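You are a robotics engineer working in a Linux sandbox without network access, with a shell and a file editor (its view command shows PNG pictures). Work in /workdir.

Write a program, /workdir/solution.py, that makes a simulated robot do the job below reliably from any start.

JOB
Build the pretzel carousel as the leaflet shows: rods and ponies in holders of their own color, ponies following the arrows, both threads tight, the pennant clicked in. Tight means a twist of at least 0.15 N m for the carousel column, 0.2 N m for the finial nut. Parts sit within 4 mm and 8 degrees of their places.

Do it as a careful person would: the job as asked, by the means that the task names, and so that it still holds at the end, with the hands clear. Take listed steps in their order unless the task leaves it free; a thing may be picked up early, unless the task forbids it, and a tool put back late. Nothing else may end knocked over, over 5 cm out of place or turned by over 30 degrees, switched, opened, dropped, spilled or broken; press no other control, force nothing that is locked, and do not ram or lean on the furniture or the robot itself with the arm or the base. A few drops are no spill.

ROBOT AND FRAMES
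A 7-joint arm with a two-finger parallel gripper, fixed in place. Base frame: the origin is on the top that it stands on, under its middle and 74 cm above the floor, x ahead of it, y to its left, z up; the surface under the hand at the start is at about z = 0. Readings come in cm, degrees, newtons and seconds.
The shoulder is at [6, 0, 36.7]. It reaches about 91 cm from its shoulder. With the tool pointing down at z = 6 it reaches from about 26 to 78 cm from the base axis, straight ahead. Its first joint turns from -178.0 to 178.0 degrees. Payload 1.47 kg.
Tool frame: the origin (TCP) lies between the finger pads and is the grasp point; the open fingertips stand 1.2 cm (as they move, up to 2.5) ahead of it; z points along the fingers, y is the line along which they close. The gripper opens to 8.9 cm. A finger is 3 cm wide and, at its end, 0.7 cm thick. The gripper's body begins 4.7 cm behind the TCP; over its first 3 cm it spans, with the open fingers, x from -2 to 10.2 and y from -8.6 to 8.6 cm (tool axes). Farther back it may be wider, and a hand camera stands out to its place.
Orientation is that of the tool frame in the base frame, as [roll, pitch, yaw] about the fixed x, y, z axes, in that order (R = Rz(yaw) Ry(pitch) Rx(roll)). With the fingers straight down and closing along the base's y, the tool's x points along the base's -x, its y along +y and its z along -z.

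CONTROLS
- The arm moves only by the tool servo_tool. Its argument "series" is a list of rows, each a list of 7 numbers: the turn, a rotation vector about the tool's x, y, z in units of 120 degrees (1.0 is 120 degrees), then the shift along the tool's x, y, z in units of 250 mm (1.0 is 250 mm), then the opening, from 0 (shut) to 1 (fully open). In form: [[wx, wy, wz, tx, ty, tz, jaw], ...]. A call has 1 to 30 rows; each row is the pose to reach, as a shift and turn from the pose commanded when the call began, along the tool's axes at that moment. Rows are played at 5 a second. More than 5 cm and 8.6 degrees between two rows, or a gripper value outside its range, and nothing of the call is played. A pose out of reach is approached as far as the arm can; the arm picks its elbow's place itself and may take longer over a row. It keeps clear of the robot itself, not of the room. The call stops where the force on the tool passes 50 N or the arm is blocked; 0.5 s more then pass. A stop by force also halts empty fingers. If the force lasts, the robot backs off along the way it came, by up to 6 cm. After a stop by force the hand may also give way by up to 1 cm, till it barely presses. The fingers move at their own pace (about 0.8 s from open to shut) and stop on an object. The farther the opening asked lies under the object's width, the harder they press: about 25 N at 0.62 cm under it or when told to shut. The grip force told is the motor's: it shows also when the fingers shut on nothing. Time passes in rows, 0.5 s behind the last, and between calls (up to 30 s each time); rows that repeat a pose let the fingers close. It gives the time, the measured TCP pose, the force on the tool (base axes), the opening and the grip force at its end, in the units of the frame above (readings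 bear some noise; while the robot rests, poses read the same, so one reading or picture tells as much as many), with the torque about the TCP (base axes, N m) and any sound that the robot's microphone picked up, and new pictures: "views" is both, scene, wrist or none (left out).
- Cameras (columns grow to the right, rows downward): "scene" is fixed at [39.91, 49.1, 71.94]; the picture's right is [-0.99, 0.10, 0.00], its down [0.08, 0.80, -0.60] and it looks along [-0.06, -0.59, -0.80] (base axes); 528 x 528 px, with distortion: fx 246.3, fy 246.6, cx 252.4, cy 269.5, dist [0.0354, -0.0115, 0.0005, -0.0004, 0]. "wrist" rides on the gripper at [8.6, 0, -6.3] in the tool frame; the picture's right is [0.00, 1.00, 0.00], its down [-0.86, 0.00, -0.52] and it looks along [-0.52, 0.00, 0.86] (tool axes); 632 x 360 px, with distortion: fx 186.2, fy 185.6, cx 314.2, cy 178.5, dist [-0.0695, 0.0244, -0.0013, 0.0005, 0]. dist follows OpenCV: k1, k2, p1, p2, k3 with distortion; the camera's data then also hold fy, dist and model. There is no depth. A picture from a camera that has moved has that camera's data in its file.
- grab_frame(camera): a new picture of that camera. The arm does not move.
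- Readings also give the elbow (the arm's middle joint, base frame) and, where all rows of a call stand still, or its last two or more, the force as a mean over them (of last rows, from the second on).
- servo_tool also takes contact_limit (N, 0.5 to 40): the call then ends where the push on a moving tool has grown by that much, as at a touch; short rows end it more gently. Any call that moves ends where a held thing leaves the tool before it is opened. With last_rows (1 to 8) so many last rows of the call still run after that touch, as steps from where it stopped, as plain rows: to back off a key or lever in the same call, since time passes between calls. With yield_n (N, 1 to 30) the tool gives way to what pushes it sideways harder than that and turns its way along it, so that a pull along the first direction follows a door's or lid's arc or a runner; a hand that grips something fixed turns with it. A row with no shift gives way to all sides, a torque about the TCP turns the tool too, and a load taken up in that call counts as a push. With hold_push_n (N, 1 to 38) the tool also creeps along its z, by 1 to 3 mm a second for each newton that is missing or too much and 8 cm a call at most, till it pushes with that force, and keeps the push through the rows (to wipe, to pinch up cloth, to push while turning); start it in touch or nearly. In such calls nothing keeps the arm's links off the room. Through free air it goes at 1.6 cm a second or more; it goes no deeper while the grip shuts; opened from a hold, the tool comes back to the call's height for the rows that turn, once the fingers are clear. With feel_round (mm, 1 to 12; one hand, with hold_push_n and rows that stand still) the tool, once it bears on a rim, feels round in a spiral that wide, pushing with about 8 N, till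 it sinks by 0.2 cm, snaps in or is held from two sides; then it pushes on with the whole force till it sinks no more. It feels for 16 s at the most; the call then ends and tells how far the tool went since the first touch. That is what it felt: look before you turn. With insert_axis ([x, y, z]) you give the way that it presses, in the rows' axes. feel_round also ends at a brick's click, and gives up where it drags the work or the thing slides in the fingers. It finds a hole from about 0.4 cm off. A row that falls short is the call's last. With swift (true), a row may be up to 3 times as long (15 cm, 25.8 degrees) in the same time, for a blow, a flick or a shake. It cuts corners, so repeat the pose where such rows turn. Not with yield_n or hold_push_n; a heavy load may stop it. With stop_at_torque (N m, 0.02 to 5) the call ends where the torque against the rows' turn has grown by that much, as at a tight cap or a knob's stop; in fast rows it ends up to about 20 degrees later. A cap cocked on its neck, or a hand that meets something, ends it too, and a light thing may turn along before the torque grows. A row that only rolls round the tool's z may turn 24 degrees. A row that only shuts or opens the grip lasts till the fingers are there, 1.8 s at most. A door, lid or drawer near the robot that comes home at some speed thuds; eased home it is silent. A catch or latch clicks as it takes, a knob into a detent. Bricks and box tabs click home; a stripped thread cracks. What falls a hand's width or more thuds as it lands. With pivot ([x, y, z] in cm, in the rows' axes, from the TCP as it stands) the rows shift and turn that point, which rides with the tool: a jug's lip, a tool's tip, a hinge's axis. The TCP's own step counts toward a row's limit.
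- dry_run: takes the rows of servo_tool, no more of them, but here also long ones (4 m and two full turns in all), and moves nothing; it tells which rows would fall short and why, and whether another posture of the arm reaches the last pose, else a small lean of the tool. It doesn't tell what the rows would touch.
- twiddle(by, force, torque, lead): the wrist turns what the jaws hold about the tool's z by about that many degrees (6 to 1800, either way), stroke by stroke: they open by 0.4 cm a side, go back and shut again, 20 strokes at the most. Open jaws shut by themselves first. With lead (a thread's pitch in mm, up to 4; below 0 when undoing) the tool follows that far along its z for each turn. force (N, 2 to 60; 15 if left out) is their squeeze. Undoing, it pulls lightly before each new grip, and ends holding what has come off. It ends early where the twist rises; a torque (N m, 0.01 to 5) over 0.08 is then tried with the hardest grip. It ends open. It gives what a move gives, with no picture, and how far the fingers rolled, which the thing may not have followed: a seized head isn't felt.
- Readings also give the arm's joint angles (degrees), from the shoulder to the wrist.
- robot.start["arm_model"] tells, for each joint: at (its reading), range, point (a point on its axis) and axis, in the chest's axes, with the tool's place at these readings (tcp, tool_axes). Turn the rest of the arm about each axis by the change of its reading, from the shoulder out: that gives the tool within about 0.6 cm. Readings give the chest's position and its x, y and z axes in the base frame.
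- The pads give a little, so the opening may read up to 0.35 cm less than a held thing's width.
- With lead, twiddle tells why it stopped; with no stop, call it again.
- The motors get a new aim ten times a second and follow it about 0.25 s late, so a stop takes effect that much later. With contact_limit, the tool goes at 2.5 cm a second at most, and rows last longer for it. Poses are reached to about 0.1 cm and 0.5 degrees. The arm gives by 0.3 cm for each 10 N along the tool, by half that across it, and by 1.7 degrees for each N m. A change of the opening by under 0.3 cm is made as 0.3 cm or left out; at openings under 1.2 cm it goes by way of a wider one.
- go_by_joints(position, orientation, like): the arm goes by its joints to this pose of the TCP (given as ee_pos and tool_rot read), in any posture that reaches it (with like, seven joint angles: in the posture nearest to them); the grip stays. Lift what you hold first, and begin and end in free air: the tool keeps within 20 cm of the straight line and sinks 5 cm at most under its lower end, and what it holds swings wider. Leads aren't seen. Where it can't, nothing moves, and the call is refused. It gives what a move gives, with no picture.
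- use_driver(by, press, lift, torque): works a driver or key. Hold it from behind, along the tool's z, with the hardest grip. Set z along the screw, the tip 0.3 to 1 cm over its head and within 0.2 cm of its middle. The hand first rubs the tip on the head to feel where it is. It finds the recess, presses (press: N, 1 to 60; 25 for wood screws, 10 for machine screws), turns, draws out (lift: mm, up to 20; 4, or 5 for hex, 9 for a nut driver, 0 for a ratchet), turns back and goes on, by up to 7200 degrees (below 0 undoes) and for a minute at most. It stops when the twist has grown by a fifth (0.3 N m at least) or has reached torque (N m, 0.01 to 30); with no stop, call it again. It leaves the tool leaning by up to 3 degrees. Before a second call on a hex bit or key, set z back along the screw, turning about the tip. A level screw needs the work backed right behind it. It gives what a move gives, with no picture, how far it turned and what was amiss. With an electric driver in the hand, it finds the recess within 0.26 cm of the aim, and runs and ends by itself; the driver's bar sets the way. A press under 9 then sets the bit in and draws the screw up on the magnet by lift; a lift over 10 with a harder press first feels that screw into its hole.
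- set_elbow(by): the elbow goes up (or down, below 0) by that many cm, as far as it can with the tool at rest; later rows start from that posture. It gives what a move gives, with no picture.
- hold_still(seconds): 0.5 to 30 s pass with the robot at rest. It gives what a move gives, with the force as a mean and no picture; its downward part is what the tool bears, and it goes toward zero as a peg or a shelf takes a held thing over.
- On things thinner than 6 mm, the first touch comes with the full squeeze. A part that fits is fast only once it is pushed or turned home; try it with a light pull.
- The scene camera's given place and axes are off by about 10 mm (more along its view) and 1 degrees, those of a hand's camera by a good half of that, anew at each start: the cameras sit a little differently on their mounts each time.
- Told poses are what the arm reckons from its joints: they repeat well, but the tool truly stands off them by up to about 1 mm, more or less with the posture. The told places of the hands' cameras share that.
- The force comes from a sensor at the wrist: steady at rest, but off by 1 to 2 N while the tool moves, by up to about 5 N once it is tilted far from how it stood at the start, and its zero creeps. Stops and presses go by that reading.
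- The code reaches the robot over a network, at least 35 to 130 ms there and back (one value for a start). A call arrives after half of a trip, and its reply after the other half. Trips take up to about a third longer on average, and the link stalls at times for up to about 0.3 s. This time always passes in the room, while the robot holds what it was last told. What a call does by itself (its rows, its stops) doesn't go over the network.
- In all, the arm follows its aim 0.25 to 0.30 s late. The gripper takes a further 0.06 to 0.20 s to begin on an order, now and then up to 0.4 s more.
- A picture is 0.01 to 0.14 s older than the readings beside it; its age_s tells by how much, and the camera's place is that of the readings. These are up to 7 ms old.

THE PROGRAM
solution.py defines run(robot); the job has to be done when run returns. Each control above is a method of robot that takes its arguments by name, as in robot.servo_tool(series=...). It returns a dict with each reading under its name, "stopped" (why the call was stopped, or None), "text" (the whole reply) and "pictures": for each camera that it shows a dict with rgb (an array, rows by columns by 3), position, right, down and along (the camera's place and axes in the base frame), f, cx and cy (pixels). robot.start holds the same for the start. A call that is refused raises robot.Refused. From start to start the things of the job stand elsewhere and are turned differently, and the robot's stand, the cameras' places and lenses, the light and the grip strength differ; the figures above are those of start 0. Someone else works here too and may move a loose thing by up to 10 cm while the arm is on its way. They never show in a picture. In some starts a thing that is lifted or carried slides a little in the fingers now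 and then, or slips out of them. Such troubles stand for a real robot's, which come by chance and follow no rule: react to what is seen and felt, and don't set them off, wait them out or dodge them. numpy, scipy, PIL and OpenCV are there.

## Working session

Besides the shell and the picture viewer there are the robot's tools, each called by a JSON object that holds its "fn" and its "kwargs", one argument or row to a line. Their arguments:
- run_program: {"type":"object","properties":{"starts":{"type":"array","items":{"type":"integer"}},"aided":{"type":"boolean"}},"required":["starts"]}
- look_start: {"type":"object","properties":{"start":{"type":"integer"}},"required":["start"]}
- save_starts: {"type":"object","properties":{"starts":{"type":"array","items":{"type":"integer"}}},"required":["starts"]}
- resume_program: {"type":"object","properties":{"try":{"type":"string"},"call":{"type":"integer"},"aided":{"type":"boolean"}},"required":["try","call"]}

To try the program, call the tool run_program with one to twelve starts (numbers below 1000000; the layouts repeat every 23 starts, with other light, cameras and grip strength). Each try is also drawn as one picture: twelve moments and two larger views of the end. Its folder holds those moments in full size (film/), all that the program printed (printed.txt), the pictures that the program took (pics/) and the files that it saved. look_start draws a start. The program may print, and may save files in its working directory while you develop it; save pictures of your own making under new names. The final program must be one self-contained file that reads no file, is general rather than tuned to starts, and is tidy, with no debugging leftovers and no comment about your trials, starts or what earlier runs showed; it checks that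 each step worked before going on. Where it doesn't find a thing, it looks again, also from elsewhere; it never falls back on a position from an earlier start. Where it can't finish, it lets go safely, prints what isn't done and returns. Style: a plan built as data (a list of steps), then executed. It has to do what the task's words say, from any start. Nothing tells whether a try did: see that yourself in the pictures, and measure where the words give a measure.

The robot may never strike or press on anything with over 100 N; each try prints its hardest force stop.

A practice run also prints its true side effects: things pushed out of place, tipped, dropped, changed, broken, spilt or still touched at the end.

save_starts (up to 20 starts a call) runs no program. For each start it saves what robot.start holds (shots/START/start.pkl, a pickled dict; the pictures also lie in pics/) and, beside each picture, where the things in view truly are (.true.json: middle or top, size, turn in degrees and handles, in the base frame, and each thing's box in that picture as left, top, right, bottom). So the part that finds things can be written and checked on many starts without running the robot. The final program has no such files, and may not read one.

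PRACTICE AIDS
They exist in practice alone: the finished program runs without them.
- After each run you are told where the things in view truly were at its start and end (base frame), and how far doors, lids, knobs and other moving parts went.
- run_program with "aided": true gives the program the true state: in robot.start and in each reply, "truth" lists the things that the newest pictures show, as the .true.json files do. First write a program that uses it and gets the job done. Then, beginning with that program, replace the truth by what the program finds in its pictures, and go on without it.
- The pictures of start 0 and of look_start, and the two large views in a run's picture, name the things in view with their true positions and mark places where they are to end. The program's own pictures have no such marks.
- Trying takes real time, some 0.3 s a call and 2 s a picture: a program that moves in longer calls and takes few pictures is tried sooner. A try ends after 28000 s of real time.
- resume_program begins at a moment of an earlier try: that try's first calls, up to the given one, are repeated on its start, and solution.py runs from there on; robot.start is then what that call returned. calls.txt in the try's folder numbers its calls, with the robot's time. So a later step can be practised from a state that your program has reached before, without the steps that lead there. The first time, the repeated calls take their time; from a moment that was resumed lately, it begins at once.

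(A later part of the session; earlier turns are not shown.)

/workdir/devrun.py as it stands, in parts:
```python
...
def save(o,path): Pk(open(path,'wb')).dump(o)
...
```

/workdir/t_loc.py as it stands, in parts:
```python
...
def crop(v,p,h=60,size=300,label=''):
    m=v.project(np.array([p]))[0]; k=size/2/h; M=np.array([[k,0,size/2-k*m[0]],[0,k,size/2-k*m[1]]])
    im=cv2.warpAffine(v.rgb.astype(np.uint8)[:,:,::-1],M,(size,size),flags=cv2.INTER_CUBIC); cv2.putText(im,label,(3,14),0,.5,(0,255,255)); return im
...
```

View /workdir/v/a.png

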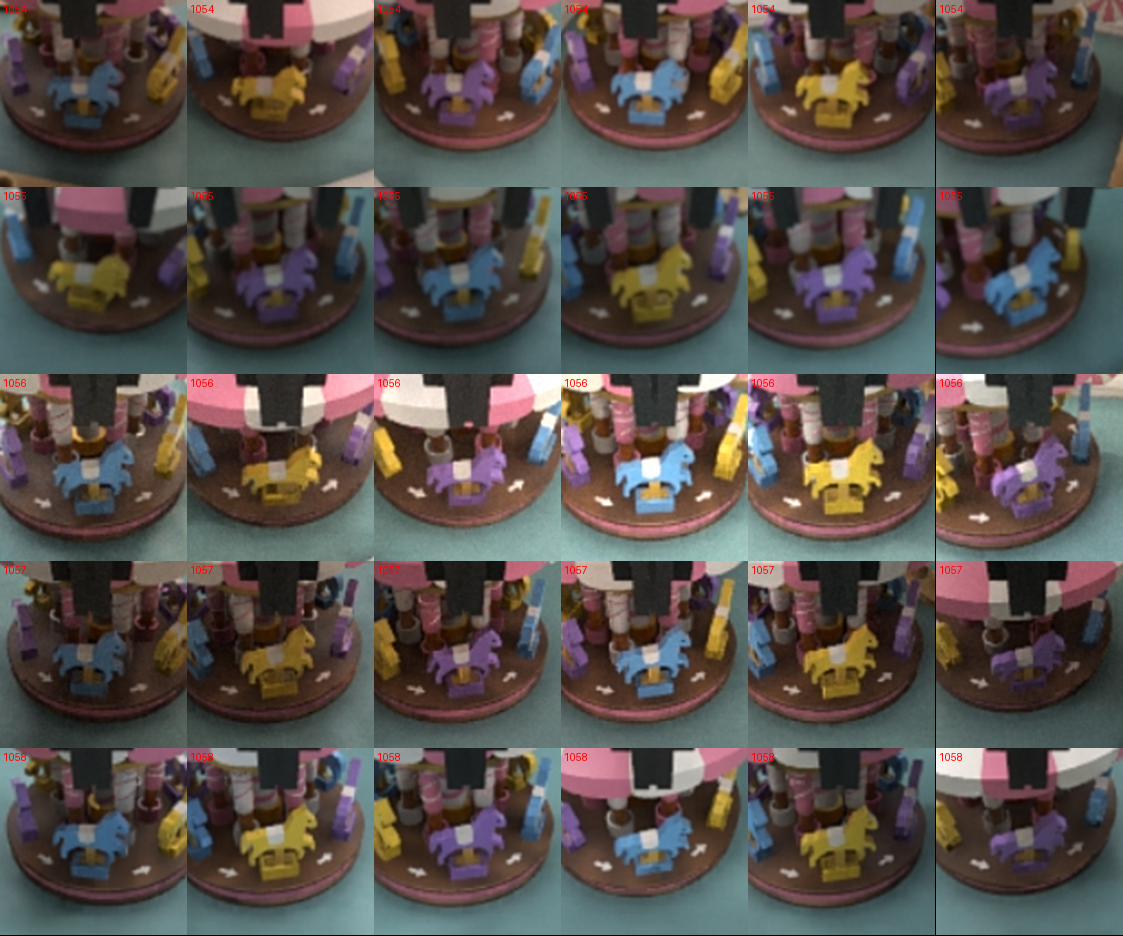

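{"fn": "run_program", "kwargs": {
  "starts": [1053,1059,1060,1061,1062,1063,1064,1065,1066,1067,1068,1069]
}}

```text
start 1053: the program ran to its end; ended at 1428 s after 646 calls; force stops 1, the hardest at 50 N; side effects: none; picture: runs/061_start1053/film.png
truly, at the start (base frame, cm): carousel base middle [37.8, -2.5, 2.1], turned -135.0 degrees; rod guide middle [53.1, 8.2, 1.0], turned -153.0 degrees; pink pretzel rod middle [22.0, -6.1, 7.4], turned 49.0 degrees; white pretzel rod middle [30.6, -13.5, 7.4], turned 49.0 degrees; pink pretzel rod middle [24.9, -8.6, 7.4], turned 49.0 degrees; white pretzel rod middle [33.5, -16.0, 7.4], turned 49.0 degrees; pink pretzel rod middle [27.8, -11.0, 7.4], turned 49.0 degrees; white pretzel rod middle [36.4, -18.5, 7.4], turned 49.0 degrees; blue pony middle [17.9, -18.9, 4.0], turned -156.0 degrees; yellow pony middle [20.3, -24.4, 4.0], turned -156.0 degrees; purple pony middle [22.7, -29.9, 4.0], turned -156.0 degrees; blue pony middle [10.0, -22.3, 4.0], turned -156.0 degrees; yellow pony middle [12.4, -27.8, 4.0], turned -156.0 degrees; purple pony middle [14.8, -33.3, 4.0], turned -156.0 degrees; striped canopy middle [72.3, 21.2, 2.9], turned -14.0 degrees; carousel column middle [22.2, 5.1, 1.1], turned -152.0 degrees
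truly, at the end (base frame, cm): carousel base middle [37.8, -2.5, 2.1], turned -135.0 degrees; blue pony middle [43.1, 2.7, 5.6], turned 135.0 degrees; yellow pony middle [36.0, 4.7, 5.6], turned -166.0 degrees; purple pony middle [30.7, -0.5, 5.6], turned -105.0 degrees; striped canopy middle [37.9, -2.4, 15.9], turned 33.0 degrees; finial nut middle [37.8, -2.5, 20.2], turned 144.0 degrees; pennant middle [37.4, -0.9, 22.7], turned 103.0 degrees; rod holder middle [27.7, -11.0, 1.5], turned -131.0 degrees; peg block middle [43.5, 15.2, 1.2], turned -135.0 degrees; leaflet middle [54.6, -22.1, 13.3], turned -133.0 degrees; pony board middle [16.0, -26.5, 1.1], turned -156.0 degrees
done: make room round the base
done: screw on the column
done: seat the rod guide
done: seat the white rod
done: seat the white rod
done: seat the white rod
done: seat the pink rod
done: seat the pink rod
done: seat the pink rod
done: seat the purple pony
done: seat the purple pony
done: seat the yellow pony
done: seat the yellow pony
done: seat the blue pony
done: seat the blue pony
done: look over the base
done: seat the canopy
done: screw on the finial nut
done: click in the pennant
done: look over the base

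start 1059: the program ran to its end; ended at 1230 s after 577 calls; force stops 0; side effects: none; picture: runs/061_start1059/film.png
truly, at the start (base frame, cm): carousel base middle [43.0, 6.9, 2.1], turned -141.0 degrees; rod guide middle [60.6, 15.7, 1.0], turned -141.0 degrees; pink pretzel rod middle [25.3, 1.3, 7.4], turned 40.0 degrees; white pretzel rod middle [32.6, -7.4, 7.4], turned 40.0 degrees; pink pretzel rod middle [27.7, -1.6, 7.4], turned 40.0 degrees; white pretzel rod middle [35.0, -10.4, 7.4], turned 40.0 degrees; pink pretzel rod middle [30.2, -4.5, 7.4], turned 40.0 degrees; white pretzel rod middle [37.4, -13.3, 7.4], turned 40.0 degrees; blue pony middle [26.7, -18.1, 4.0], turned -153.0 degrees; yellow pony middle [29.4, -23.5, 4.0], turned -153.0 degrees; purple pony middle [32.2, -28.8, 4.0], turned -153.0 degrees; blue pony middle [19.0, -22.0, 4.0], turned -153.0 degrees; yellow pony middle [21.8, -27.4, 4.0], turned -153.0 degrees; purple pony middle [24.5, -32.7, 4.0], turned -153.0 degrees; striped canopy middle [84.3, 20.9, 2.9], turned 115.0 degrees; carousel column middle [48.9, 32.4, 1.1], turned 15.0 degrees
truly, at the end (base frame, cm): carousel base middle [42.9, 6.7, 2.1], turned -143.0 degrees; blue pony middle [37.0, 2.3, 5.6], turned -53.0 degrees; yellow pony middle [42.1, 14.1, 5.6], turned -173.0 degrees; purple pony middle [36.1, 9.6, 5.6], turned -113.0 degrees; blue pony middle [48.8, 11.2, 5.6], turned 127.0 degrees; striped canopy middle [42.9, 6.7, 15.9], turned 148.0 degrees; finial nut middle [42.9, 6.7, 20.2], turned 156.0 degrees; pennant middle [42.7, 8.4, 22.7], turned 97.0 degrees; rod holder middle [30.0, -4.4, 1.5], turned -140.0 degrees; peg block middle [49.6, 23.1, 1.2], turned -118.0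 degrees
done: make room round the base
done: screw on the column
done: seat the rod guide
done: seat the white rod
done: seat the white rod
done: seat the white rod
done: seat the pink rod
done: seat the pink rod
done: seat the pink rod
done: seat the purple pony
done: seat the purple pony
done: seat the yellow pony
done: seat the yellow pony
done: seat the blue pony
done: seat the blue pony
done: look over the base
done: seat the canopy
done: screw on the finial nut
done: click in the pennant
done: look over the base

start 1060: the program ran to its end; ended at 1335 s after 626 calls; force stops 0; side effects: none; picture: runs/061_start1060/film.png
truly, at the start (base frame, cm): carousel base middle [25.0, 28.5, 2.1], turned 0.0 degrees; rod guide middle [6.9, 35.1, 1.0], turned 116.0 degrees; pink pretzel rod middle [41.4, 18.6, 7.4], turned -176.0 degrees; white pretzel rod middle [40.5, 30.0, 7.4], turned -176.0 degrees; pink pretzel rod middle [41.1, 22.4, 7.4], turned -176.0 degrees; white pretzel rod middle [40.2, 33.8, 7.4], turned -176.0 degrees; pink pretzel rod middle [40.8, 26.2, 7.4], turned -176.0 degrees; white pretzel rod middle [39.9, 37.6, 7.4], turned -176.0 degrees; blue pony middle [50.9, 27.3, 4.0], turned -9.0 degrees; yellow pony middle [51.8, 33.2, 4.0], turned -9.0 degrees; purple pony middle [52.7, 39.1, 4.0], turned -9.0 degrees; blue pony middle [59.4, 26.0, 4.0], turned -9.0 degrees; yellow pony middle [60.3, 31.9, 4.0], turned -9.0 degrees; purple pony middle [61.2, 37.9, 4.0], turned -9.0 degrees; striped canopy middle [-19.2, 39.5, 2.9], turned -39.0 degrees; carousel column middle [18.4, 40.5, 1.1], turned -2.0 degrees
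truly, at the end (base frame, cm): carousel base middle [59.0, 7.4, 2.1], turned -2.0 degrees; rod guide middle [59.0, 7.5, 11.4], turned -4.0 degrees; pink pretzel rod middle [55.6, 9.5, 8.8], turned -167.0 degrees; white pretzel rod middle [55.5, 5.6, 8.8], turned -122.0 degrees; pink pretzel rod middle [62.5, 9.3, 8.8], turned 163.0 degrees; white pretzel rod middle [59.1, 11.5, 8.8], turned 94.0 degrees; blue pony middle [51.6, 7.7, 5.6], turned -92.0 degrees; yellow pony middle [55.1, 1.2, 5.6], turned -32.0 degrees; blue pony middle [66.4, 7.2, 5.6], turned 87.0 degrees; yellow pony middle [62.9, 13.7, 5.6], turned 148.0 degrees; purple pony middle [55.5, 14.0, 5.6], turned -153.0 degrees; striped canopy middle [59.0, 7.4, 15.9], turned -54.0 degrees; carousel column middle [59.0, 7.4, 11.2], turned 177.0 degrees; finial nut middle [59.0, 7.4, 20.2], turned 144.0 degrees; pennant middle [58.5, 5.9, 22.7], turned -106.0 degrees; rod holder middle [40.9, 26.0, 1.5], turned 5.0 degrees
done: make room round the base
done: screw on the column
done: seat the rod guide
done: seat the white rod
done: seat the pink rod
done: seat the white rod
done: seat the pink rod
done: seat the pink rod
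done: seat the white rod
done: seat the blue pony
done: seat the yellow pony
done: seat the blue pony
done: seat the purple pony
done: seat the yellow pony
done: seat the purple pony
done: look over the base
done: seat the canopy
screw on the finial nut: the finial nut is not where it was
done: screw on the finial nut
done: click in the pennant
done: look over the base

start 1061: the program ran to its end; ended at 1509 s after 711 calls; force stops 0; side effects: none; picture: runs/061_start1061/film.png
truly, at the start (base frame, cm): carousel base middle [18.7, -35.5, 2.1], turned 94.0 degrees; rod guide middle [17.3, -52.6, 1.0], turned 88.0 degrees; pink pretzel rod middle [34.5, -18.8, 7.4], turned -86.0 degrees; white pretzel rod middle [23.1, -19.7, 7.4], turned -86.0 degrees; pink pretzel rod middle [30.7, -19.1, 7.4], turned -86.0 degrees; white pretzel rod middle [19.3, -19.9, 7.4], turned -86.0 degrees; pink pretzel rod middle [26.9, -19.4, 7.4], turned -86.0 degrees; white pretzel rod middle [15.6, -20.2, 7.4], turned -86.0 degrees; blue pony middle [29.3, -1.7, 4.0], turned 99.0 degrees; yellow pony middle [23.4, -2.7, 4.0], turned 99.0 degrees; purple pony middle [17.5, -3.7, 4.0], turned 99.0 degrees; blue pony middle [27.9, 6.8, 4.0], turned 99.0 degrees; yellow pony middle [22.0, 5.8, 4.0], turned 99.0 degrees; purple pony middle [16.1, 4.8, 4.0], turned 99.0 degrees; striped canopy middle [29.1, -73.4, 2.9], turned -151.0 degrees; carousel column middle [33.7, -43.2, 1.1], turned -177.0 degrees
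truly, at the end (base frame, cm): carousel base middle [18.7, -35.6, 2.1], turned 94.0 degrees; pink pretzel rod middle [16.5, -32.2, 8.8], turned -144.0 degrees; pink pretzel rod middle [22.7, -35.3, 8.8], turned 3.0 degrees; white pretzel rod middle [20.5, -32.0, 8.8], turned -25.0 degrees; blue pony middle [18.3, -28.2, 5.6], turned -177.0 degrees; yellow pony middle [12.1, -32.2, 5.6], turned -116.0 degrees; blue pony middle [19.2, -43.0, 5.6], turned 3.0 degrees; yellow pony middle [25.4, -38.9, 5.6], turned 64.0 degrees; purple pony middle [24.9, -31.5, 5.6], turned 124.0 degrees; striped canopy middle [18.7, -35.5, 15.9], turned -144.0 degrees; carousel column middle [18.7, -35.6, 11.2], turned -8.0 degrees; finial nut middle [18.7, -35.6, 20.2], turned -100.0 degrees; pennant middle [18.6, -33.9, 22.7], turned 95.0 degrees; rod holder middle [27.0, -19.4, 1.5], turned 94.0 degrees; pony board middle [22.8, 1.7, 1.1], turned 100.0 degrees; leaflet middle [-4.9, -36.1, 13.3], turned 85.0 degrees
done: make room round the base
done: screw on the column
done: seat the rod guide
done: seat the pink rod
done: seat the pink rod
done: seat the pink rod
done: seat the white rod
done: seat the white rod
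done: seat the white rod
done: seat the blue pony
done: seat the blue pony
seat the yellow pony: the arm was stopped on its way: the held thing left the tool; the commanded pose is now the measured one
seat the yellow pony: the yellow pony is not where it was
seat the yellow pony: the yellow pony doesn't go in
seat the yellow pony: the arm was stopped on its way: the held thing left the tool; the commanded pose is now the measured one
seat the yellow pony: the yellow pony is not where it was
seat the yellow pony: the yellow pony is not where it was
done: seat the yellow pony
done: seat the purple pony
done: seat the purple pony
done: seat the yellow pony
done: look over the base
done: seat the canopy
done: screw on the finial nut
done: click in the pennant
done: look over the base

start 1062: the program ran to its end; ended at 1458 s after 726 calls; force stops 0; side effects: none; picture: runs/061_start1062/film.png
truly, at the start (base frame, cm): carousel base middle [35.2, -26.1, 2.1], turned 180.0 degrees; rod guide middle [56.5, -33.5, 1.0], turned -167.0 degrees; pink pretzel rod middle [18.9, -21.5, 7.4], turned 4.0 degrees; white pretzel rod middle [19.7, -32.9, 7.4], turned 4.0 degrees; pink pretzel rod middle [19.1, -25.3, 7.4], turned 4.0 degrees; white pretzel rod middle [20.0, -36.7, 7.4], turned 4.0 degrees; pink pretzel rod middle [19.4, -29.1, 7.4], turned 4.0 degrees; white pretzel rod middle [20.2, -40.5, 7.4], turned 4.0 degrees; blue pony middle [9.3, -20.2, 4.0], turned 178.0 degrees; yellow pony middle [9.1, -26.2, 4.0], turned 178.0 degrees; purple pony middle [8.9, -32.2, 4.0], turned 178.0 degrees; blue pony middle [0.7, -20.0, 4.0], turned 178.0 degrees; yellow pony middle [0.5, -26.0, 4.0], turned 178.0 degrees; purple pony middle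 [0.3, -32.0, 4.0], turned 178.0 degrees; striped canopy middle [79.6, -41.2, 2.9], turned -129.0 degrees; carousel column middle [74.1, -20.9, 1.1], turned -106.0 degrees
truly, at the end (base frame, cm): carousel base middle [35.2, -26.1, 2.1], turned 180.0 degrees; white pretzel rod middle [35.1, -30.1, 8.8], turned 30.0 degrees; yellow pony middle [31.5, -32.5, 5.6], turned -31.0 degrees; purple pony middle [38.9, -32.5, 5.6], turned 29.0 degrees; blue pony middle [42.6, -26.2, 5.6], turned 89.0 degrees; yellow pony middle [38.9, -19.7, 5.6], turned 149.0 degrees; purple pony middle [31.5, -19.6, 5.6], turned -150.0 degrees; striped canopy middle [35.1, -26.1, 15.9], turned -134.0 degrees; finial nut middle [35.2, -26.1, 20.2], turned 12.0 degrees; pennant middle [36.9, -26.1, 22.7], turned 1.0 degrees; rod holder middle [19.4, -28.9, 1.5], turned -176.0 degrees; peg block middle [51.5, -20.0, 1.2], turned -180.0 degrees; pony board middle [4.5, -26.1, 1.1], turned 178.0 degrees
done: make room round the base
done: screw on the column
done: seat the rod guide
done: seat the white rod
done: seat the white rod
done: seat the white rod
done: seat the pink rod
done: seat the pink rod
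done: seat the pink rod
done: seat the purple pony
done: seat the purple pony
seat the yellow pony: the yellow pony doesn't go in
done: seat the yellow pony
done: seat the yellow pony
done: seat the blue pony
done: seat the blue pony
done: look over the base
done: seat the canopy
done: screw on the finial nut
done: click in the pennant
done: look over the base

start 1063: the program ran to its end; ended at 1350 s after 634 calls; force stops 0; side effects: none; picture: runs/061_start1063/film.png
truly, at the start (base frame, cm): carousel base middle [31.0, 34.9, 2.1], turned -82.0 degrees; rod guide middle [31.9, 55.8, 1.0], turned -103.0 degrees; pink pretzel rod middle [21.3, 16.5, 7.4], turned 95.0 degrees; white pretzel rod middle [32.7, 17.5, 7.4], turned 95.0 degrees; pink pretzel rod middle [25.1, 16.8, 7.4], turned 95.0 degrees; white pretzel rod middle [36.5, 17.8, 7.4], turned 95.0 degrees; pink pretzel rod middle [28.9, 17.2, 7.4], turned 95.0 degrees; white pretzel rod middle [40.3, 18.1, 7.4], turned 95.0 degrees; blue pony middle [25.3, 4.6, 4.0], turned -101.0 degrees; yellow pony middle [31.2, 3.5, 4.0], turned -101.0 degrees; purple pony middle [37.1, 2.3, 4.0], turned -101.0 degrees; blue pony middle [23.7, -3.8, 4.0], turned -101.0 degrees; yellow pony middle [29.6, -5.0, 4.0], turned -101.0 degrees; purple pony middle [35.4, -6.1, 4.0], turned -101.0 degrees; striped canopy middle [35.6, 76.8, 2.9], turned -144.0 degrees; carousel column middle [13.1, 37.9, 1.1], turned 40.0 degrees
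truly, at the end (base frame, cm): carousel base middle [31.0, 34.8, 2.1], turned -82.0 degrees; white pretzel rod middle [29.4, 31.1, 8.8], turned 98.0 degrees; pink pretzel rod middle [27.0, 34.2, 8.8], turned -142.0 degrees; white pretzel rod middle [28.5, 37.9, 8.8], turned 128.0 degrees; blue pony middle [29.9, 42.2, 5.6], turned -172.0 degrees; yellow pony middle [24.1, 37.6, 5.6], turned -112.0 degrees; purple pony middle [25.1, 30.3, 5.6], turned -52.0 degrees; blue pony middle [32.0, 27.4, 5.6], turned 8.0 degrees; purple pony middle [36.8, 39.4, 5.6], turned 127.0 degrees; striped canopy middle [30.9, 34.8, 15.9], turned -136.0 degrees; carousel column middle [31.0, 34.8, 11.2], turned -21.0 degrees; finial nut middle [31.0, 34.8, 20.2], turned -105.0 degrees; pennant middle [29.5, 35.5, 22.7], turned 156.0 degrees; rod holder middle [28.7, 17.2, 1.5], turned -85.0 degrees; peg block middle [20.0, 51.5, 1.2], turned -90.0 degrees; pony board middle [30.4, -1.1, 1.1], turned -102.0 degrees
done: make room round the base
done: screw on the column
done: seat the rod guide
done: seat the white rod
done: seat the white rod
done: seat the white rod
done: seat the pink rod
done: seat the pink rod
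done: seat the pink rod
done: seat the purple pony
done: seat the purple pony
done: seat the yellow pony
done: seat the yellow pony
done: seat the blue pony
seat the blue pony: the blue pony doesn't go in
done: seat the blue pony
done: look over the base
done: seat the canopy
done: screw on the finial nut
done: click in the pennant
done: look over the base

start 1064: the program ran to its end; ended at 1309 s after 594 calls; force stops 0; side effects: none; picture: runs/061_start1064/film.png
truly, at the start (base frame, cm): carousel base middle [26.4, -17.1, 2.1], turned 179.0 degrees; rod guide middle [32.5, 6.6, 1.0], turned -67.0 degrees; pink pretzel rod middle [23.5, -34.7, 7.4], turned 90.0 degrees; white pretzel rod middle [34.9, -34.6, 7.4], turned 90.0 degrees; pink pretzel rod middle [27.3, -34.7, 7.4], turned 90.0 degrees; white pretzel rod middle [38.7, -34.6, 7.4], turned 90.0 degrees; pink pretzel rod middle [31.1, -34.7, 7.4], turned 90.0 degrees; white pretzel rod middle [42.5, -34.6, 7.4], turned 90.0 degrees; blue pony middle [26.2, -42.8, 4.0], turned -97.0 degrees; yellow pony middle [32.2, -43.5, 4.0], turned -97.0 degrees; purple pony middle [38.1, -44.3, 4.0], turned -97.0 degrees; blue pony middle [25.1, -51.3, 4.0], turned -97.0 degrees; yellow pony middle [31.1, -52.1, 4.0], turned -97.0 degrees; purple pony middle [37.0, -52.8, 4.0], turned -97.0 degrees; striped canopy middle [38.9, 27.7, 2.9], turned 102.0 degrees; carousel column middle [8.4, -22.1, 1.1], turned 97.0 degrees
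truly, at the end (base frame, cm): carousel base middle [4.5, -48.1, 2.1], turned 179.0 degrees; purple pony middle [0.9, -41.6, 5.6], turned -152.0 degrees; blue pony middle [11.9, -48.3, 5.6], turned 88.0 degrees; yellow pony middle [8.3, -41.8, 5.6], turned 148.0 degrees; purple pony middle [8.1, -54.6, 5.6], turned 29.0 degrees; striped canopy middle [4.5, -48.2, 15.9], turned -170.0 degrees; finial nut middle [4.5, -48.1, 20.2], turned 101.0 degrees; pennant middle [3.4, -46.9, 22.7], turned 134.0 degrees; rod holder middle [30.9, -34.6, 1.5], turned -90.0 degrees; pony board middle [31.6, -48.0, 1.1], turned -98.0 degrees
done: make room round the base
done: screw on the column
done: seat the rod guide
done: seat the white rod
done: seat the pink rod
done: seat the white rod
done: seat the pink rod
done: seat the white rod
done: seat the pink rod
done: seat the blue pony
done: seat the yellow pony
done: seat the blue pony
done: seat the purple pony
done: seat the yellow pony
done: seat the purple pony
done: look over the base
done: seat the canopy
done: screw on the finial nut
done: click in the pennant
done: look over the base

start 1065: the program ran to its end; ended at 1278 s after 556 calls; force stops 0; side effects: none; picture: runs/061_start1065/film.png
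truly, at the start (base frame, cm): carousel base middle [16.8, -34.4, 2.1], turned 7.0 degrees; rod guide middle [42.3, -56.3, 1.0], turned -80.0 degrees; pink pretzel rod middle [28.9, -18.4, 7.4], turned -92.0 degrees; white pretzel rod middle [17.5, -18.0, 7.4], turned -92.0 degrees; pink pretzel rod middle [25.1, -18.2, 7.4], turned -92.0 degrees; white pretzel rod middle [13.7, -17.9, 7.4], turned -92.0 degrees; pink pretzel rod middle [21.3, -18.1, 7.4], turned -92.0 degrees; white pretzel rod middle [9.9, -17.8, 7.4], turned -92.0 degrees; blue pony middle [30.9, -5.8, 4.0], turned 63.0 degrees; yellow pony middle [25.6, -3.1, 4.0], turned 63.0 degrees; purple pony middle [20.2, -0.4, 4.0], turned 63.0 degrees; blue pony middle [34.8, 1.9, 4.0], turned 63.0 degrees; yellow pony middle [29.4, 4.6, 4.0], turned 63.0 degrees; purple pony middle [24.1, 7.3, 4.0], turned 63.0 degrees; striped canopy middle [2.6, -74.1, 2.9], turned 168.0 degrees; carousel column middle [41.6, -33.3, 1.1], turned -7.0 degrees
truly, at the end (base frame, cm): carousel base middle [16.7, -34.4, 2.1], turned 7.0 degrees; white pretzel rod middle [20.4, -36.0, 8.8], turned -23.0 degrees; pink pretzel rod middle [19.9, -32.0, 8.8], turned -68.0 degrees; white pretzel rod middle [16.2, -30.4, 8.8], turned -38.0 degrees; blue pony middle [24.1, -33.6, 5.6], turned 97.0 degrees; yellow pony middle [19.7, -27.6, 5.6], turned 157.0 degrees; purple pony middle [21.2, -40.3, 5.6], turned 37.0 degrees; blue pony middle [9.4, -35.3, 5.6], turned -83.0 degrees; yellow pony middle [13.8, -41.2, 5.6], turned -23.0 degrees; purple pony middle [12.3, -28.5, 5.6], turned -143.0 degrees; striped canopy middle [16.7, -34.4, 15.9], turned -122.0 degrees; carousel column middle [16.7, -34.4, 11.2], turned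 -89.0 degrees; finial nut middle [16.7, -34.4, 20.2], turned -79.0 degrees; pennant middle [15.7, -33.1, 22.7], turned 127.0 degrees; rod holder middle [21.4, -18.1, 1.5], turned 88.0 degrees; pony board middle [27.6, 1.0, 1.1], turned 64.0 degrees
done: make room round the base
done: screw on the column
done: seat the rod guide
done: seat the pink rod
done: seat the pink rod
done: seat the pink rod
done: seat the white rod
done: seat the white rod
done: seat the white rod
done: seat the blue pony
done: seat the blue pony
done: seat the yellow pony
done: seat the yellow pony
done: seat the purple pony
done: seat the purple pony
done: look over the base
seat the canopy: the canopy is not where it was
done: seat the canopy
done: screw on the finial nut
done: click in the pennant
done: look over the base

start 1066: the program ran to its end; ended at 1541 s after 729 calls; force stops 0; side effects: none; picture: runs/061_start1066/film.png
truly, at the start (base frame, cm): carousel base middle [40.6, 23.7, 2.1], turned 2.0 degrees; rod guide middle [20.6, 27.4, 1.0], turned -7.0 degrees; pink pretzel rod middle [58.8, 12.0, 7.4], turned -178.0 degrees; white pretzel rod middle [58.3, 23.4, 7.4], turned -178.0 degrees; pink pretzel rod middle [58.6, 15.8, 7.4], turned -178.0 degrees; white pretzel rod middle [58.2, 27.2, 7.4], turned -178.0 degrees; pink pretzel rod middle [58.5, 19.6, 7.4], turned -178.0 degrees; white pretzel rod middle [58.1, 31.0, 7.4], turned -178.0 degrees; blue pony middle [69.5, 20.4, 4.0], turned 12.0 degrees; yellow pony middle [68.3, 26.3, 4.0], turned 12.0 degrees; purple pony middle [67.1, 32.1, 4.0], turned 12.0 degrees; blue pony middle [77.9, 22.1, 4.0], turned 12.0 degrees; yellow pony middle [76.7, 28.0, 4.0], turned 12.0 degrees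; purple pony middle [75.5, 33.9, 4.0], turned 12.0 degrees; striped canopy middle [-3.0, 30.9, 2.9], turned 59.0 degrees; carousel column middle [35.8, 4.2, 1.1], turned -31.0 degrees
truly, at the end (base frame, cm): carousel base middle [40.6, 23.7, 2.1], turned 2.0 degrees; white pretzel rod middle [40.4, 27.6, 8.8], turned 137.0 degrees; pink pretzel rod middle [37.0, 25.5, 8.8], turned -178.0 degrees; yellow pony middle [44.1, 30.2, 5.6], turned 151.0 degrees; purple pony middle [36.7, 30.0, 5.6], turned -149.0 degrees; blue pony middle [33.2, 23.5, 5.6], turned -89.0 degrees; yellow pony middle [37.0, 17.2, 5.6], turned -28.0 degrees; striped canopy middle [40.6, 23.7, 15.9], turned 51.0 degrees; carousel column middle [40.6, 23.7, 11.2], turned -44.0 degrees; finial nut middle [40.6, 23.7, 20.2], turned 165.0 degrees; pennant middle [42.2, 23.8, 22.7], turned 3.0 degrees; peg block middle [23.5, 15.0, 1.2], turned 0.0 degrees; leaflet middle [40.4, 51.4, 13.3], turned -1.0 degrees
done: make room round the base
screw on the column: the column took a twist of only 0.15 N m
done: screw on the column
done: seat the rod guide
done: seat the pink rod
done: seat the pink rod
done: seat the pink rod
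done: seat the white rod
done: seat the white rod
done: seat the white rod
done: seat the blue pony
done: seat the yellow pony
done: seat the purple pony
seat the blue pony: things don't stand as planned
seat the blue pony: the blue pony is not where it was
done: seat the blue pony
seat the yellow pony: things don't stand as planned
seat the yellow pony: things don't stand as planned
done: seat the yellow pony
done: seat the purple pony
done: look over the base
done: seat the canopy
done: screw on the finial nut
done: click in the pennant
done: look over the base

start 1067: the program ran to its end; ended at 1179 s after 537 calls; force stops 0; side effects: none; picture: runs/061_start1067/film.png
truly, at the start (base frame, cm): carousel base middle [34.1, -28.9, 2.1], turned -172.0 degrees; rod guide middle [53.3, -36.8, 1.0], turned 161.0 degrees; pink pretzel rod middle [17.8, -19.0, 7.4], turned 5.0 degrees; white pretzel rod middle [18.7, -30.4, 7.4], turned 5.0 degrees; pink pretzel rod middle [18.1, -22.8, 7.4], turned 5.0 degrees; white pretzel rod middle [19.0, -34.2, 7.4], turned 5.0 degrees; pink pretzel rod middle [18.4, -26.6, 7.4], turned 5.0 degrees; white pretzel rod middle [19.3, -38.0, 7.4], turned 5.0 degrees; blue pony middle [9.6, -37.4, 4.0], turned -179.0 degrees; yellow pony middle [9.7, -43.4, 4.0], turned -179.0 degrees; purple pony middle [9.8, -49.4, 4.0], turned -179.0 degrees; blue pony middle [1.0, -37.6, 4.0], turned -179.0 degrees; yellow pony middle [1.1, -43.6, 4.0], turned -179.0 degrees; purple pony middle [1.2, -49.6, 4.0], turned -179.0 degrees; striped canopy middle [74.8, -31.8, 2.9], turned 129.0 degrees; carousel column middle [33.4, -16.8, 1.1], turned -23.0 degrees
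truly, at the end (base frame, cm): carousel base middle [34.1, -28.9, 2.1], turned -172.0 degrees; yellow pony middle [31.4, -35.7, 5.6], turned -23.0 degrees; purple pony middle [29.5, -23.0, 5.6], turned -142.0 degrees; yellow pony middle [36.9, -22.0, 5.6], turned 158.0 degrees; purple pony middle [38.7, -34.7, 5.6], turned 38.0 degrees; striped canopy middle [34.2, -28.8, 15.9], turned 121.0 degrees; finial nut middle [34.1, -28.9, 20.2], turned 167.0 degrees; pennant middle [35.8, -28.7, 22.7], turned 7.0 degrees; rod holder middle [18.4, -26.4, 1.5], turned -175.0 degrees; peg block middle [51.5, -20.0, 1.2], turned -180.0 degrees
done: make room round the base
done: screw on the column
done: seat the rod guide
done: seat the white rod
done: seat the white rod
done: seat the white rod
done: seat the pink rod
done: seat the pink rod
done: seat the pink rod
done: seat the yellow pony
done: seat the yellow pony
seat the purple pony: the arm was stopped on its way: the arm was blocked (forearm on something outside); the commanded pose is now the measured one
done: seat the purple pony
done: seat the purple pony
done: seat the blue pony
done: seat the blue pony
done: look over the base
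done: seat the canopy
screw on the finial nut: the finial nut is not where it was
done: screw on the finial nut
done: click in the pennant
done: look over the base

start 1068: the program ran to its end; ended at 1298 s after 623 calls; force stops 0; side effects: none; picture: runs/061_start1068/film.png
truly, at the start (base frame, cm): carousel base middle [40.6, 25.6, 2.1], turned 102.0 degrees; rod guide middle [20.7, 25.9, 1.0], turned 85.0 degrees; pink pretzel rod middle [57.7, 11.5, 7.4], turned -175.0 degrees; white pretzel rod middle [56.7, 22.9, 7.4], turned -175.0 degrees; pink pretzel rod middle [57.3, 15.3, 7.4], turned -175.0 degrees; white pretzel rod middle [56.4, 26.6, 7.4], turned -175.0 degrees; pink pretzel rod middle [57.0, 19.1, 7.4], turned -175.0 degrees; white pretzel rod middle [56.0, 30.4, 7.4], turned -175.0 degrees; blue pony middle [69.7, 17.2, 4.0], turned 14.0 degrees; yellow pony middle [68.2, 23.1, 4.0], turned 14.0 degrees; purple pony middle [66.7, 28.9, 4.0], turned 14.0 degrees; blue pony middle [78.1, 19.4, 4.0], turned 14.0 degrees; yellow pony middle [76.6, 25.2, 4.0], turned 14.0 degrees; purple pony middle [75.1, 31.0, 4.0], turned 14.0 degrees; striped canopy middle [1.9, 35.7, 2.9], turned -87.0 degrees; carousel column middle [32.5, 8.3, 1.1], turned 84.0 degrees
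truly, at the end (base frame, cm): carousel base middle [40.6, 25.6, 2.1], turned 102.0 degrees; pink pretzel rod middle [37.9, 28.5, 8.8], turned -168.0 degrees; white pretzel rod middle [41.8, 29.4, 8.8], turned -153.0 degrees; blue pony middle [39.1, 32.9, 5.6], turned -169.0 degrees; yellow pony middle [33.6, 27.9, 5.6], turned -109.0 degrees; purple pony middle [46.1, 30.5, 5.6], turned 130.0 degrees; purple pony middle [35.1, 20.7, 5.6], turned -50.0 degrees; striped canopy middle [40.6, 25.6, 15.9], turned -68.0 degrees; finial nut middle [40.6, 25.6, 20.2], turned -84.0 degrees; pennant middle [41.8, 26.7, 22.7], turned 43.0 degrees; peg block middle [23.5, 15.0, 1.2], turned 0.0 degrees; leaflet middle [47.5, 50.6, 13.3], turned 2.0 degrees
done: make room round the base
done: screw on the column
done: seat the rod guide
done: seat the pink rod
done: seat the pink rod
done: seat the pink rod
done: seat the white rod
done: seat the white rod
done: seat the white rod
done: seat the blue pony
done: seat the yellow pony
done: seat the purple pony
done: seat the blue pony
done: seat the yellow pony
done: seat the purple pony
done: look over the base
done: seat the canopy
done: screw on the finial nut
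done: click in the pennant
done: look over the base

start 1069: the program ran to its end; ended at 1308 s after 632 calls; force stops 0; side effects: none; picture: runs/061_start1069/film.png
truly, at the start (base frame, cm): carousel base middle [40.7, -6.8, 2.1], turned 37.0 degrees; rod guide middle [55.1, 6.8, 1.0], turned -149.0 degrees; pink pretzel rod middle [21.1, -9.7, 7.4], turned 40.0 degrees; white pretzel rod middle [28.4, -18.5, 7.4], turned 40.0 degrees; pink pretzel rod middle [23.5, -12.6, 7.4], turned 40.0 degrees; white pretzel rod middle [30.8, -21.4, 7.4], turned 40.0 degrees; pink pretzel rod middle [26.0, -15.5, 7.4], turned 40.0 degrees; white pretzel rod middle [33.3, -24.3, 7.4], turned 40.0 degrees; blue pony middle [5.4, -20.0, 4.0], turned -100.0 degrees; yellow pony middle [11.3, -21.0, 4.0], turned -100.0 degrees; purple pony middle [17.2, -22.0, 4.0], turned -100.0 degrees; blue pony middle [4.0, -28.4, 4.0], turned -100.0 degrees; yellow pony middle [9.9, -29.5, 4.0], turned -100.0 degrees; purple pony middle [15.8, -30.5, 4.0], turned -100.0 degrees; striped canopy middle [73.0, 22.1, 2.9], turned 5.0 degrees; carousel column middle [50.5, 28.3, 1.1], turned -100.0 degrees
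truly, at the end (base frame, cm): carousel base middle [40.7, -6.8, 2.1], turned 36.0 degrees; blue pony middle [46.7, -2.4, 5.6], turned 126.0 degrees; blue pony middle [34.7, -11.1, 5.6], turned -54.0 degrees; yellow pony middle [40.0, 0.6, 5.6], turned -174.0 degrees; purple pony middle [34.0, -3.8, 5.6], turned -114.0 degrees; striped canopy middle [40.8, -6.7, 15.9], turned 43.0 degrees; finial nut middle [40.7, -6.8, 20.2], turned 148.0 degrees; rod holder middle [25.9, -15.4, 1.5], turned -140.0 degrees; peg block middle [43.5, 15.2, 1.2], turned -135.0 degrees; leaflet middle [58.3, -21.0, 13.3], turned -134.0 degrees
done: make room round the base
done: screw on the column
done: seat the rod guide
done: seat the white rod
done: seat the white rod
done: seat the white rod
done: seat the pink rod
done: seat the pink rod
done: seat the pink rod
done: seat the purple pony
done: seat the yellow pony
done: seat the blue pony
done: seat the purple pony
done: seat the yellow pony
done: seat the blue pony
done: look over the base
seat the canopy: the canopy is not where it was
done: seat the canopy
done: screw on the finial nut
done: click in the pennant
done: look over the base
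```

```bash
cd /workdir && cmp lib.py solution.py; cat runs/061_start1053/printed.txt | tail -3; grep -v -E "servo_tool|grab_frame|go_by_joints" runs/061_start1053/calls.txt; cat src/k_mover.py src/j_arm.py; cat sq.sh t_spot.py
```

```text
done: screw on the finial nut
done: click in the pennant
done: look over the base
109 278.4 s twiddle
110 321.3 s twiddle
556 1235.9 s twiddle
557 1296.6 s twiddle
558 1318.8 s twiddle
600 1380.5 s set_elbow
# ---------------------------------------------------------------- travel

CRUISE = 15.0
ESCAPES = 150


def lowest(T, balls):
    return (apply(T, balls[:, :3])[:, 2] - balls[:, 3]).min()


class Mover:
    """Takes the hand and its load through free air, over all loose things where it can."""

    def __init__(self, arm, motion, scene):
        self.arm, self.motion, self.scene = arm, motion, scene

    def riders(self):
        loads = [moved_balls(load.local, load.shape.balls) for load in self.arm.guests]
        return np.concatenate([hand_balls(round(self.arm.width, 1))] + loads)

    def fits(self, posture):
        return self.motion.spare(posture, padded(self.riders(), TRAVEL_MARGIN), self.scene.obstacles()) > 0.3

    def stops(self, goal, posture, escapes):
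        """The postures to pass before the given one, or None where there is no way."""
        here, riders, blocks = self.arm.joints, self.riders(), self.scene.obstacles()
        floor = box(-200, 200, -200, 200, -1, min(CRUISE, lowest(self.arm.T, riders), lowest(goal, riders)) - TRAVEL_MARGIN)
        attempts = [(blocks + floor, 0), (blocks, 0)] + [(blocks, escapes)] * bool(escapes)
        route = next(filter(None, (self.motion.route(here, posture, riders, blocks, *terms) for terms in attempts)), None)
        return route and [q for a, b in zip([here] + route, route) for q in self.motion.legs(a, b)][:-1]

    def go(self, goal, posture, escapes=ESCAPES):
        """Tells whether there was a way. Where the arm takes another posture than planned, the rest is planned anew."""
        for _ in range(4):
            stops = self.stops(goal, posture, escapes)
            if stops is None:
                break
            if all(self.swing(q) for q in stops):
                self.swing(posture, goal)
                return True
        return False

    def go_to_any(self, places, escapes=0):
        """Goes to the first of the places (tool pose, posture) that is free and has a way; tells whether one had."""
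        free = (place for place in places if self.fits(place[1]))
        return any(self.go(*place, escapes) for place in itertools.islice(free, 4))

    def retreat(self):
        """Raises the hand well clear, as far as the arm readily can."""
        poses = [shifted(self.arm.T, z * UP) for z in range(2, 15, 2)]
        self.go_to_any(list(zip(poses, self.motion.along(self.arm.joints, poses)))[::-1])

    def swing(self, posture, goal=None, halvings=3):
        """Goes to a posture by the joints, in two halves where the robot refuses; tells whether it took that posture."""
        try:
            self.arm.swing(self.motion.kin.forward(posture)[0] if goal is None else goal, posture)
        except Trouble:
            if not halvings:
                raise
            self.swing((self.arm.joints + posture) / 2, None, halvings - 1)
            self.swing(posture, goal, halvings - 1)
        if self.arm.reading["stopped"]:
            raise Trouble(f"the arm was stopped on its way: {self.arm.reading['stopped']}")
        return np.abs(self.arm.joints - posture).max() < 35


# ---------------------------------------------------------------- the arm

class Arm:
    """The robot's controls in terms of frames, with the latest readings. It is the host of what it holds."""

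    def __init__(self, robot):
        self.robot, self.reading, self.guests, self.clicks, self.arrived = robot, robot.start, [], 0, True
        self.asked, self.asked_width = self.T, min(robot.start["gripper_width"], FULL_OPENING)

    @property
    def T(self):
        return frame(self.reading["ee_pos"], Rotation.from_euler("xyz", self.reading["tool_rot"], degrees=True).as_matrix())

    @property
    def joints(self):
        return np.array(self.reading["joint angles"], float)

    @property
    def width(self):
        return self.reading["gripper_width"]

    @property
    def force(self):
        return np.array(self.reading["contact_force"], float)

    def call(self, control, asked=None, **arguments):
        """Uses a control; 'asked' is the pose that it leaves commanded, where that is known."""
        try:
            self.reading = getattr(self.robot, control)(**arguments)
        except self.robot.Refused as refusal:
            raise Trouble(f"{control} was refused: {refusal}") from refusal
        there = asked is not None and norm((asked - self.T)[:3, 3]) < 0.4 and turn_between(asked, self.T) < 2
        self.arrived = there and not self.reading["stopped"]
        self.asked = asked if self.arrived else self.T
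        self.clicks += any(line.startswith("heard") and ("snap" in line or "click" in line)
                           for line in self.reading["text"].splitlines())
        return self.reading

    def play(self, rows, **options):
        """Plays rows of a shift (cm) and a turn (degrees) in the tool's frame; tells whether it got to their end."""
        series = [[*map(float, np.r_[row[3:] / 120, row[:3] / 25]), self.asked_width / FULL_OPENING] for row in rows]
        self.call("servo_tool", self.asked @ twist(rows[-1]), series=series, views="none", **options)
        return self.arrived

    def slide(self, goal, step=3.0, turn=6.0, **options):
        """Moves the tool straight to the goal; tells whether it got there without a stop."""
        for _ in range(6):
            way = untwist(inv(self.asked) @ goal)
            n = max(1, math.ceil(norm(way[:3]) / step), math.ceil(norm(way[3:]) / turn))
            rows = [way * k / n for k in range(1, min(n, 29) + 1)]
            if not self.play(rows + rows[-1:], **options):
                break
            if n <= 29:
                return True
        return False

    def roll(self, angle):
        """Turns the last joint by an angle, the long way round if need be."""
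        self.play(np.linspace(np.zeros(6), (0, 0, 0, 0, 0, angle), 2 + int(abs(angle) / 13)))

    def set_jaws(self, width):
        self.asked_width = min(max(width, 0.0), FULL_OPENING)
        self.play([np.zeros(6)])

    def swing(self, goal, posture):
        yaw = yaw_of(goal)
        R = rot("z", -yaw) @ goal[:3, :3]
        orientation = [heading((R[1, 1], -R[1, 2])), heading((R[0, 0], -R[2, 0])), yaw]
        self.call("go_by_joints", goal, position=goal[:3, 3].tolist(), orientation=orientation, like=posture.tolist())

    def picture(self, camera="wrist"):
        return self.robot.grab_frame(camera=camera)["pictures"][camera]


sed -n "$2,$3p" runs/$(echo $1 | sed 's/:/_start/')/log.txt | grep -v "fit base\|pic p\|fit rod rack\|fit pony tray" | sed -E "s/ T \[[^]]*\]//; s/ q \[[^]]*\]//; s/ t [0-9.]+//; s/dq3 -?[0-9]+//; s/\{'contact_limit': ([0-9.]+)\}/c\1/; s/'mean force[^']*',?//; s/, /,/g; s/ +/ /g; s/servo //" | awk '/HELD/{c++; if(c>1) next} !/HELD/{c=0} {print}' | cut -c1-170
# t_spot.py run_start x,y,z from to [half]: crops of all wrist pictures round a point
import sys,glob,json
import numpy as np, cv2
from PIL import Image
from lib import View
d='runs/%s_start%s'%tuple(sys.argv[1].split(':')); P=np.array([float(v) for v in sys.argv[2].split(',')]); a,b=int(sys.argv[3]),int(sys.argv[4])
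half=float(sys.argv[5]) if len(sys.argv)>5 else 6
S=int(sys.argv[6]) if len(sys.argv)>6 else 200
ims=[]
for f in sorted(glob.glob(d+'/pics/*_wrist.json'),key=lambda f:int(f.split('/')[-1].split('_')[0])):
    n=int(f.split('/')[-1].split('_')[0])
    if not a<=n<=b: continue
    p=json.load(open(f)); p['rgb']=np.array(Image.open(f[:-4]+'png').convert('RGB'))
    z=(P-p['position'])@p['along']
    if z<3: continue
    u,v=View(p).project(P[None])[0]
    if not(0<u<632 and 0<v<360): continue
    h=half*186/z
    M=np.array([[S/2/h,0,S/2-u*S/2/h],[0,S/2/h,S/2-v*S/2/h]])
    im=cv2.warpAffine(p['rgb'],M,(S,S),flags=cv2.INTER_CUBIC); cv2.putText(im,str(n),(4,16),0,0.5,(255,255,0),1); ims.append(im)
k=1400//S
while len(ims)%k: ims.append(ims[0]*0)
Image.fromarray(np.concatenate([np.concatenate(ims[i:i+k],1) for i in range(0,len(ims),k)],0)).save('v/a.png'); print(len(ims))
```

View /workdir/runs/061_start1069/film.png

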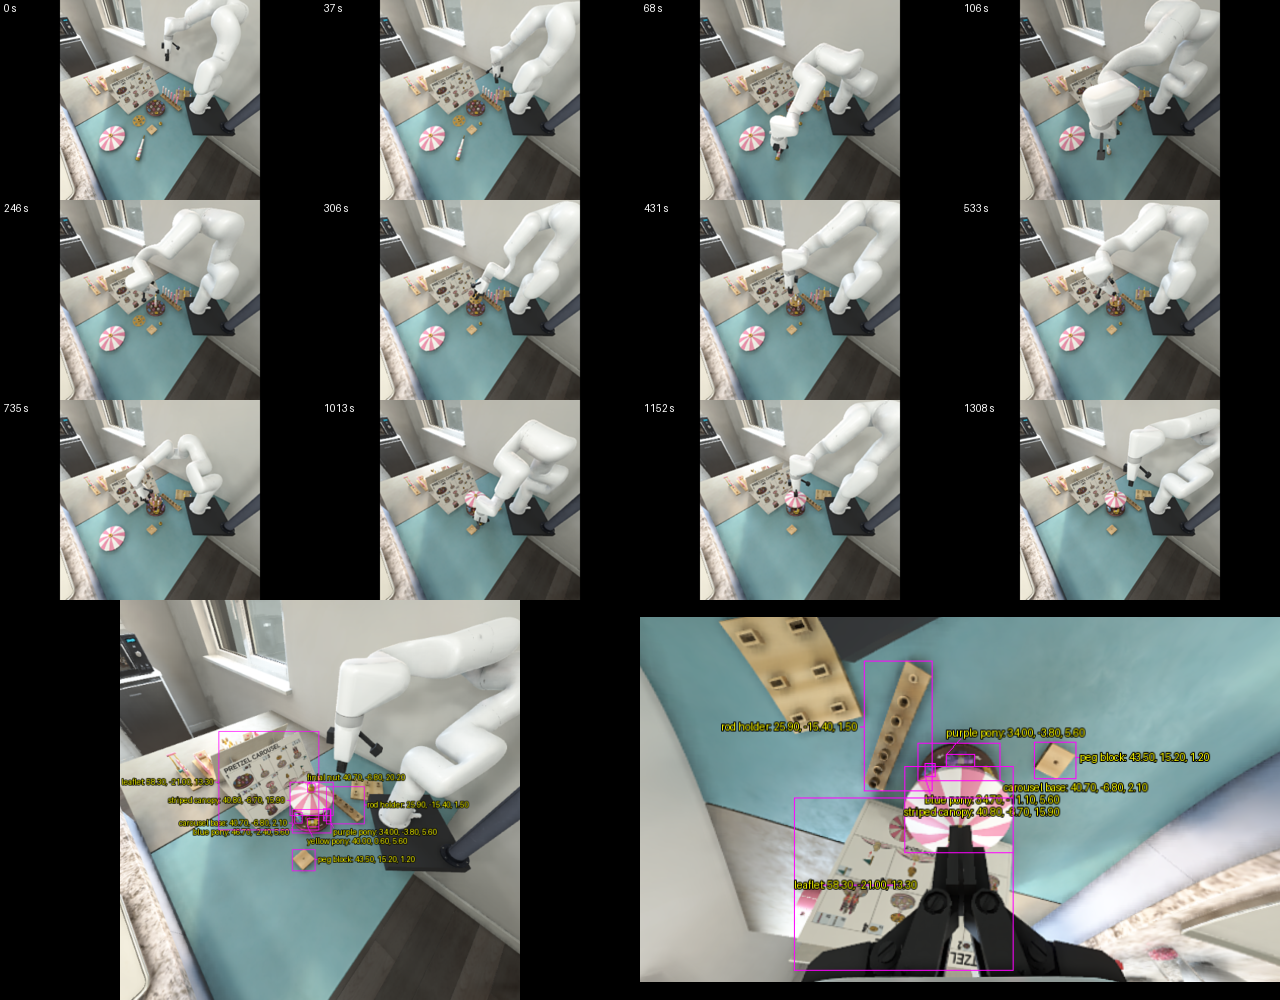

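```bash
cd /workdir && ls runs/061_start1069/pics | grep json | sort -n | tail -8 | tr '\n' ' '; N=$(ls runs/061_start1069/pics | grep json | sort -n | tail -7 | head -1 | cut -d_ -f1); python3 t_spot.py 061:1069 40.7,-6.8,21.5 $N 9999 4 200; ls runs/061_start1069/film; python3 - <<'EOF'
from PIL import Image
import glob
f=sorted(glob.glob('/workdir/runs/061_start1069/film/*'))
a=Image.open('/workdir/v/a.png'); 
s=[x for x in f if 'wrist' not in x and x.endswith('png')][-1]; im=Image.open(s); print(s,im.size)
k=im.size[0]/400
c=im.crop((int(160*k),int(165*k),int(230*k),int(235*k))).resize((500,500),Image.LANCZOS)
M=Image.new('RGB',(1400,a.size[1]+500)); M.paste(a,(0,0)); M.paste(c,(0,a.size[1])); M.save('/workdir/v/a.png')
EOF
```

```text
643_wrist.json 645_wrist.json 670_wrist.json 672_wrist.json 675_wrist.json 678_wrist.json 680_wrist.json 683_wrist.json 7
00_0s.png
01_37s.png
02_68s.png
03_106s.png
04_246s.png
05_306s.png
06_431s.png
07_533s.png
08_735s.png
09_1013s.png
10_1152s.png
11_1308s.png
/workdir/runs/061_start1069/film/11_1308s.png (640, 400)
```

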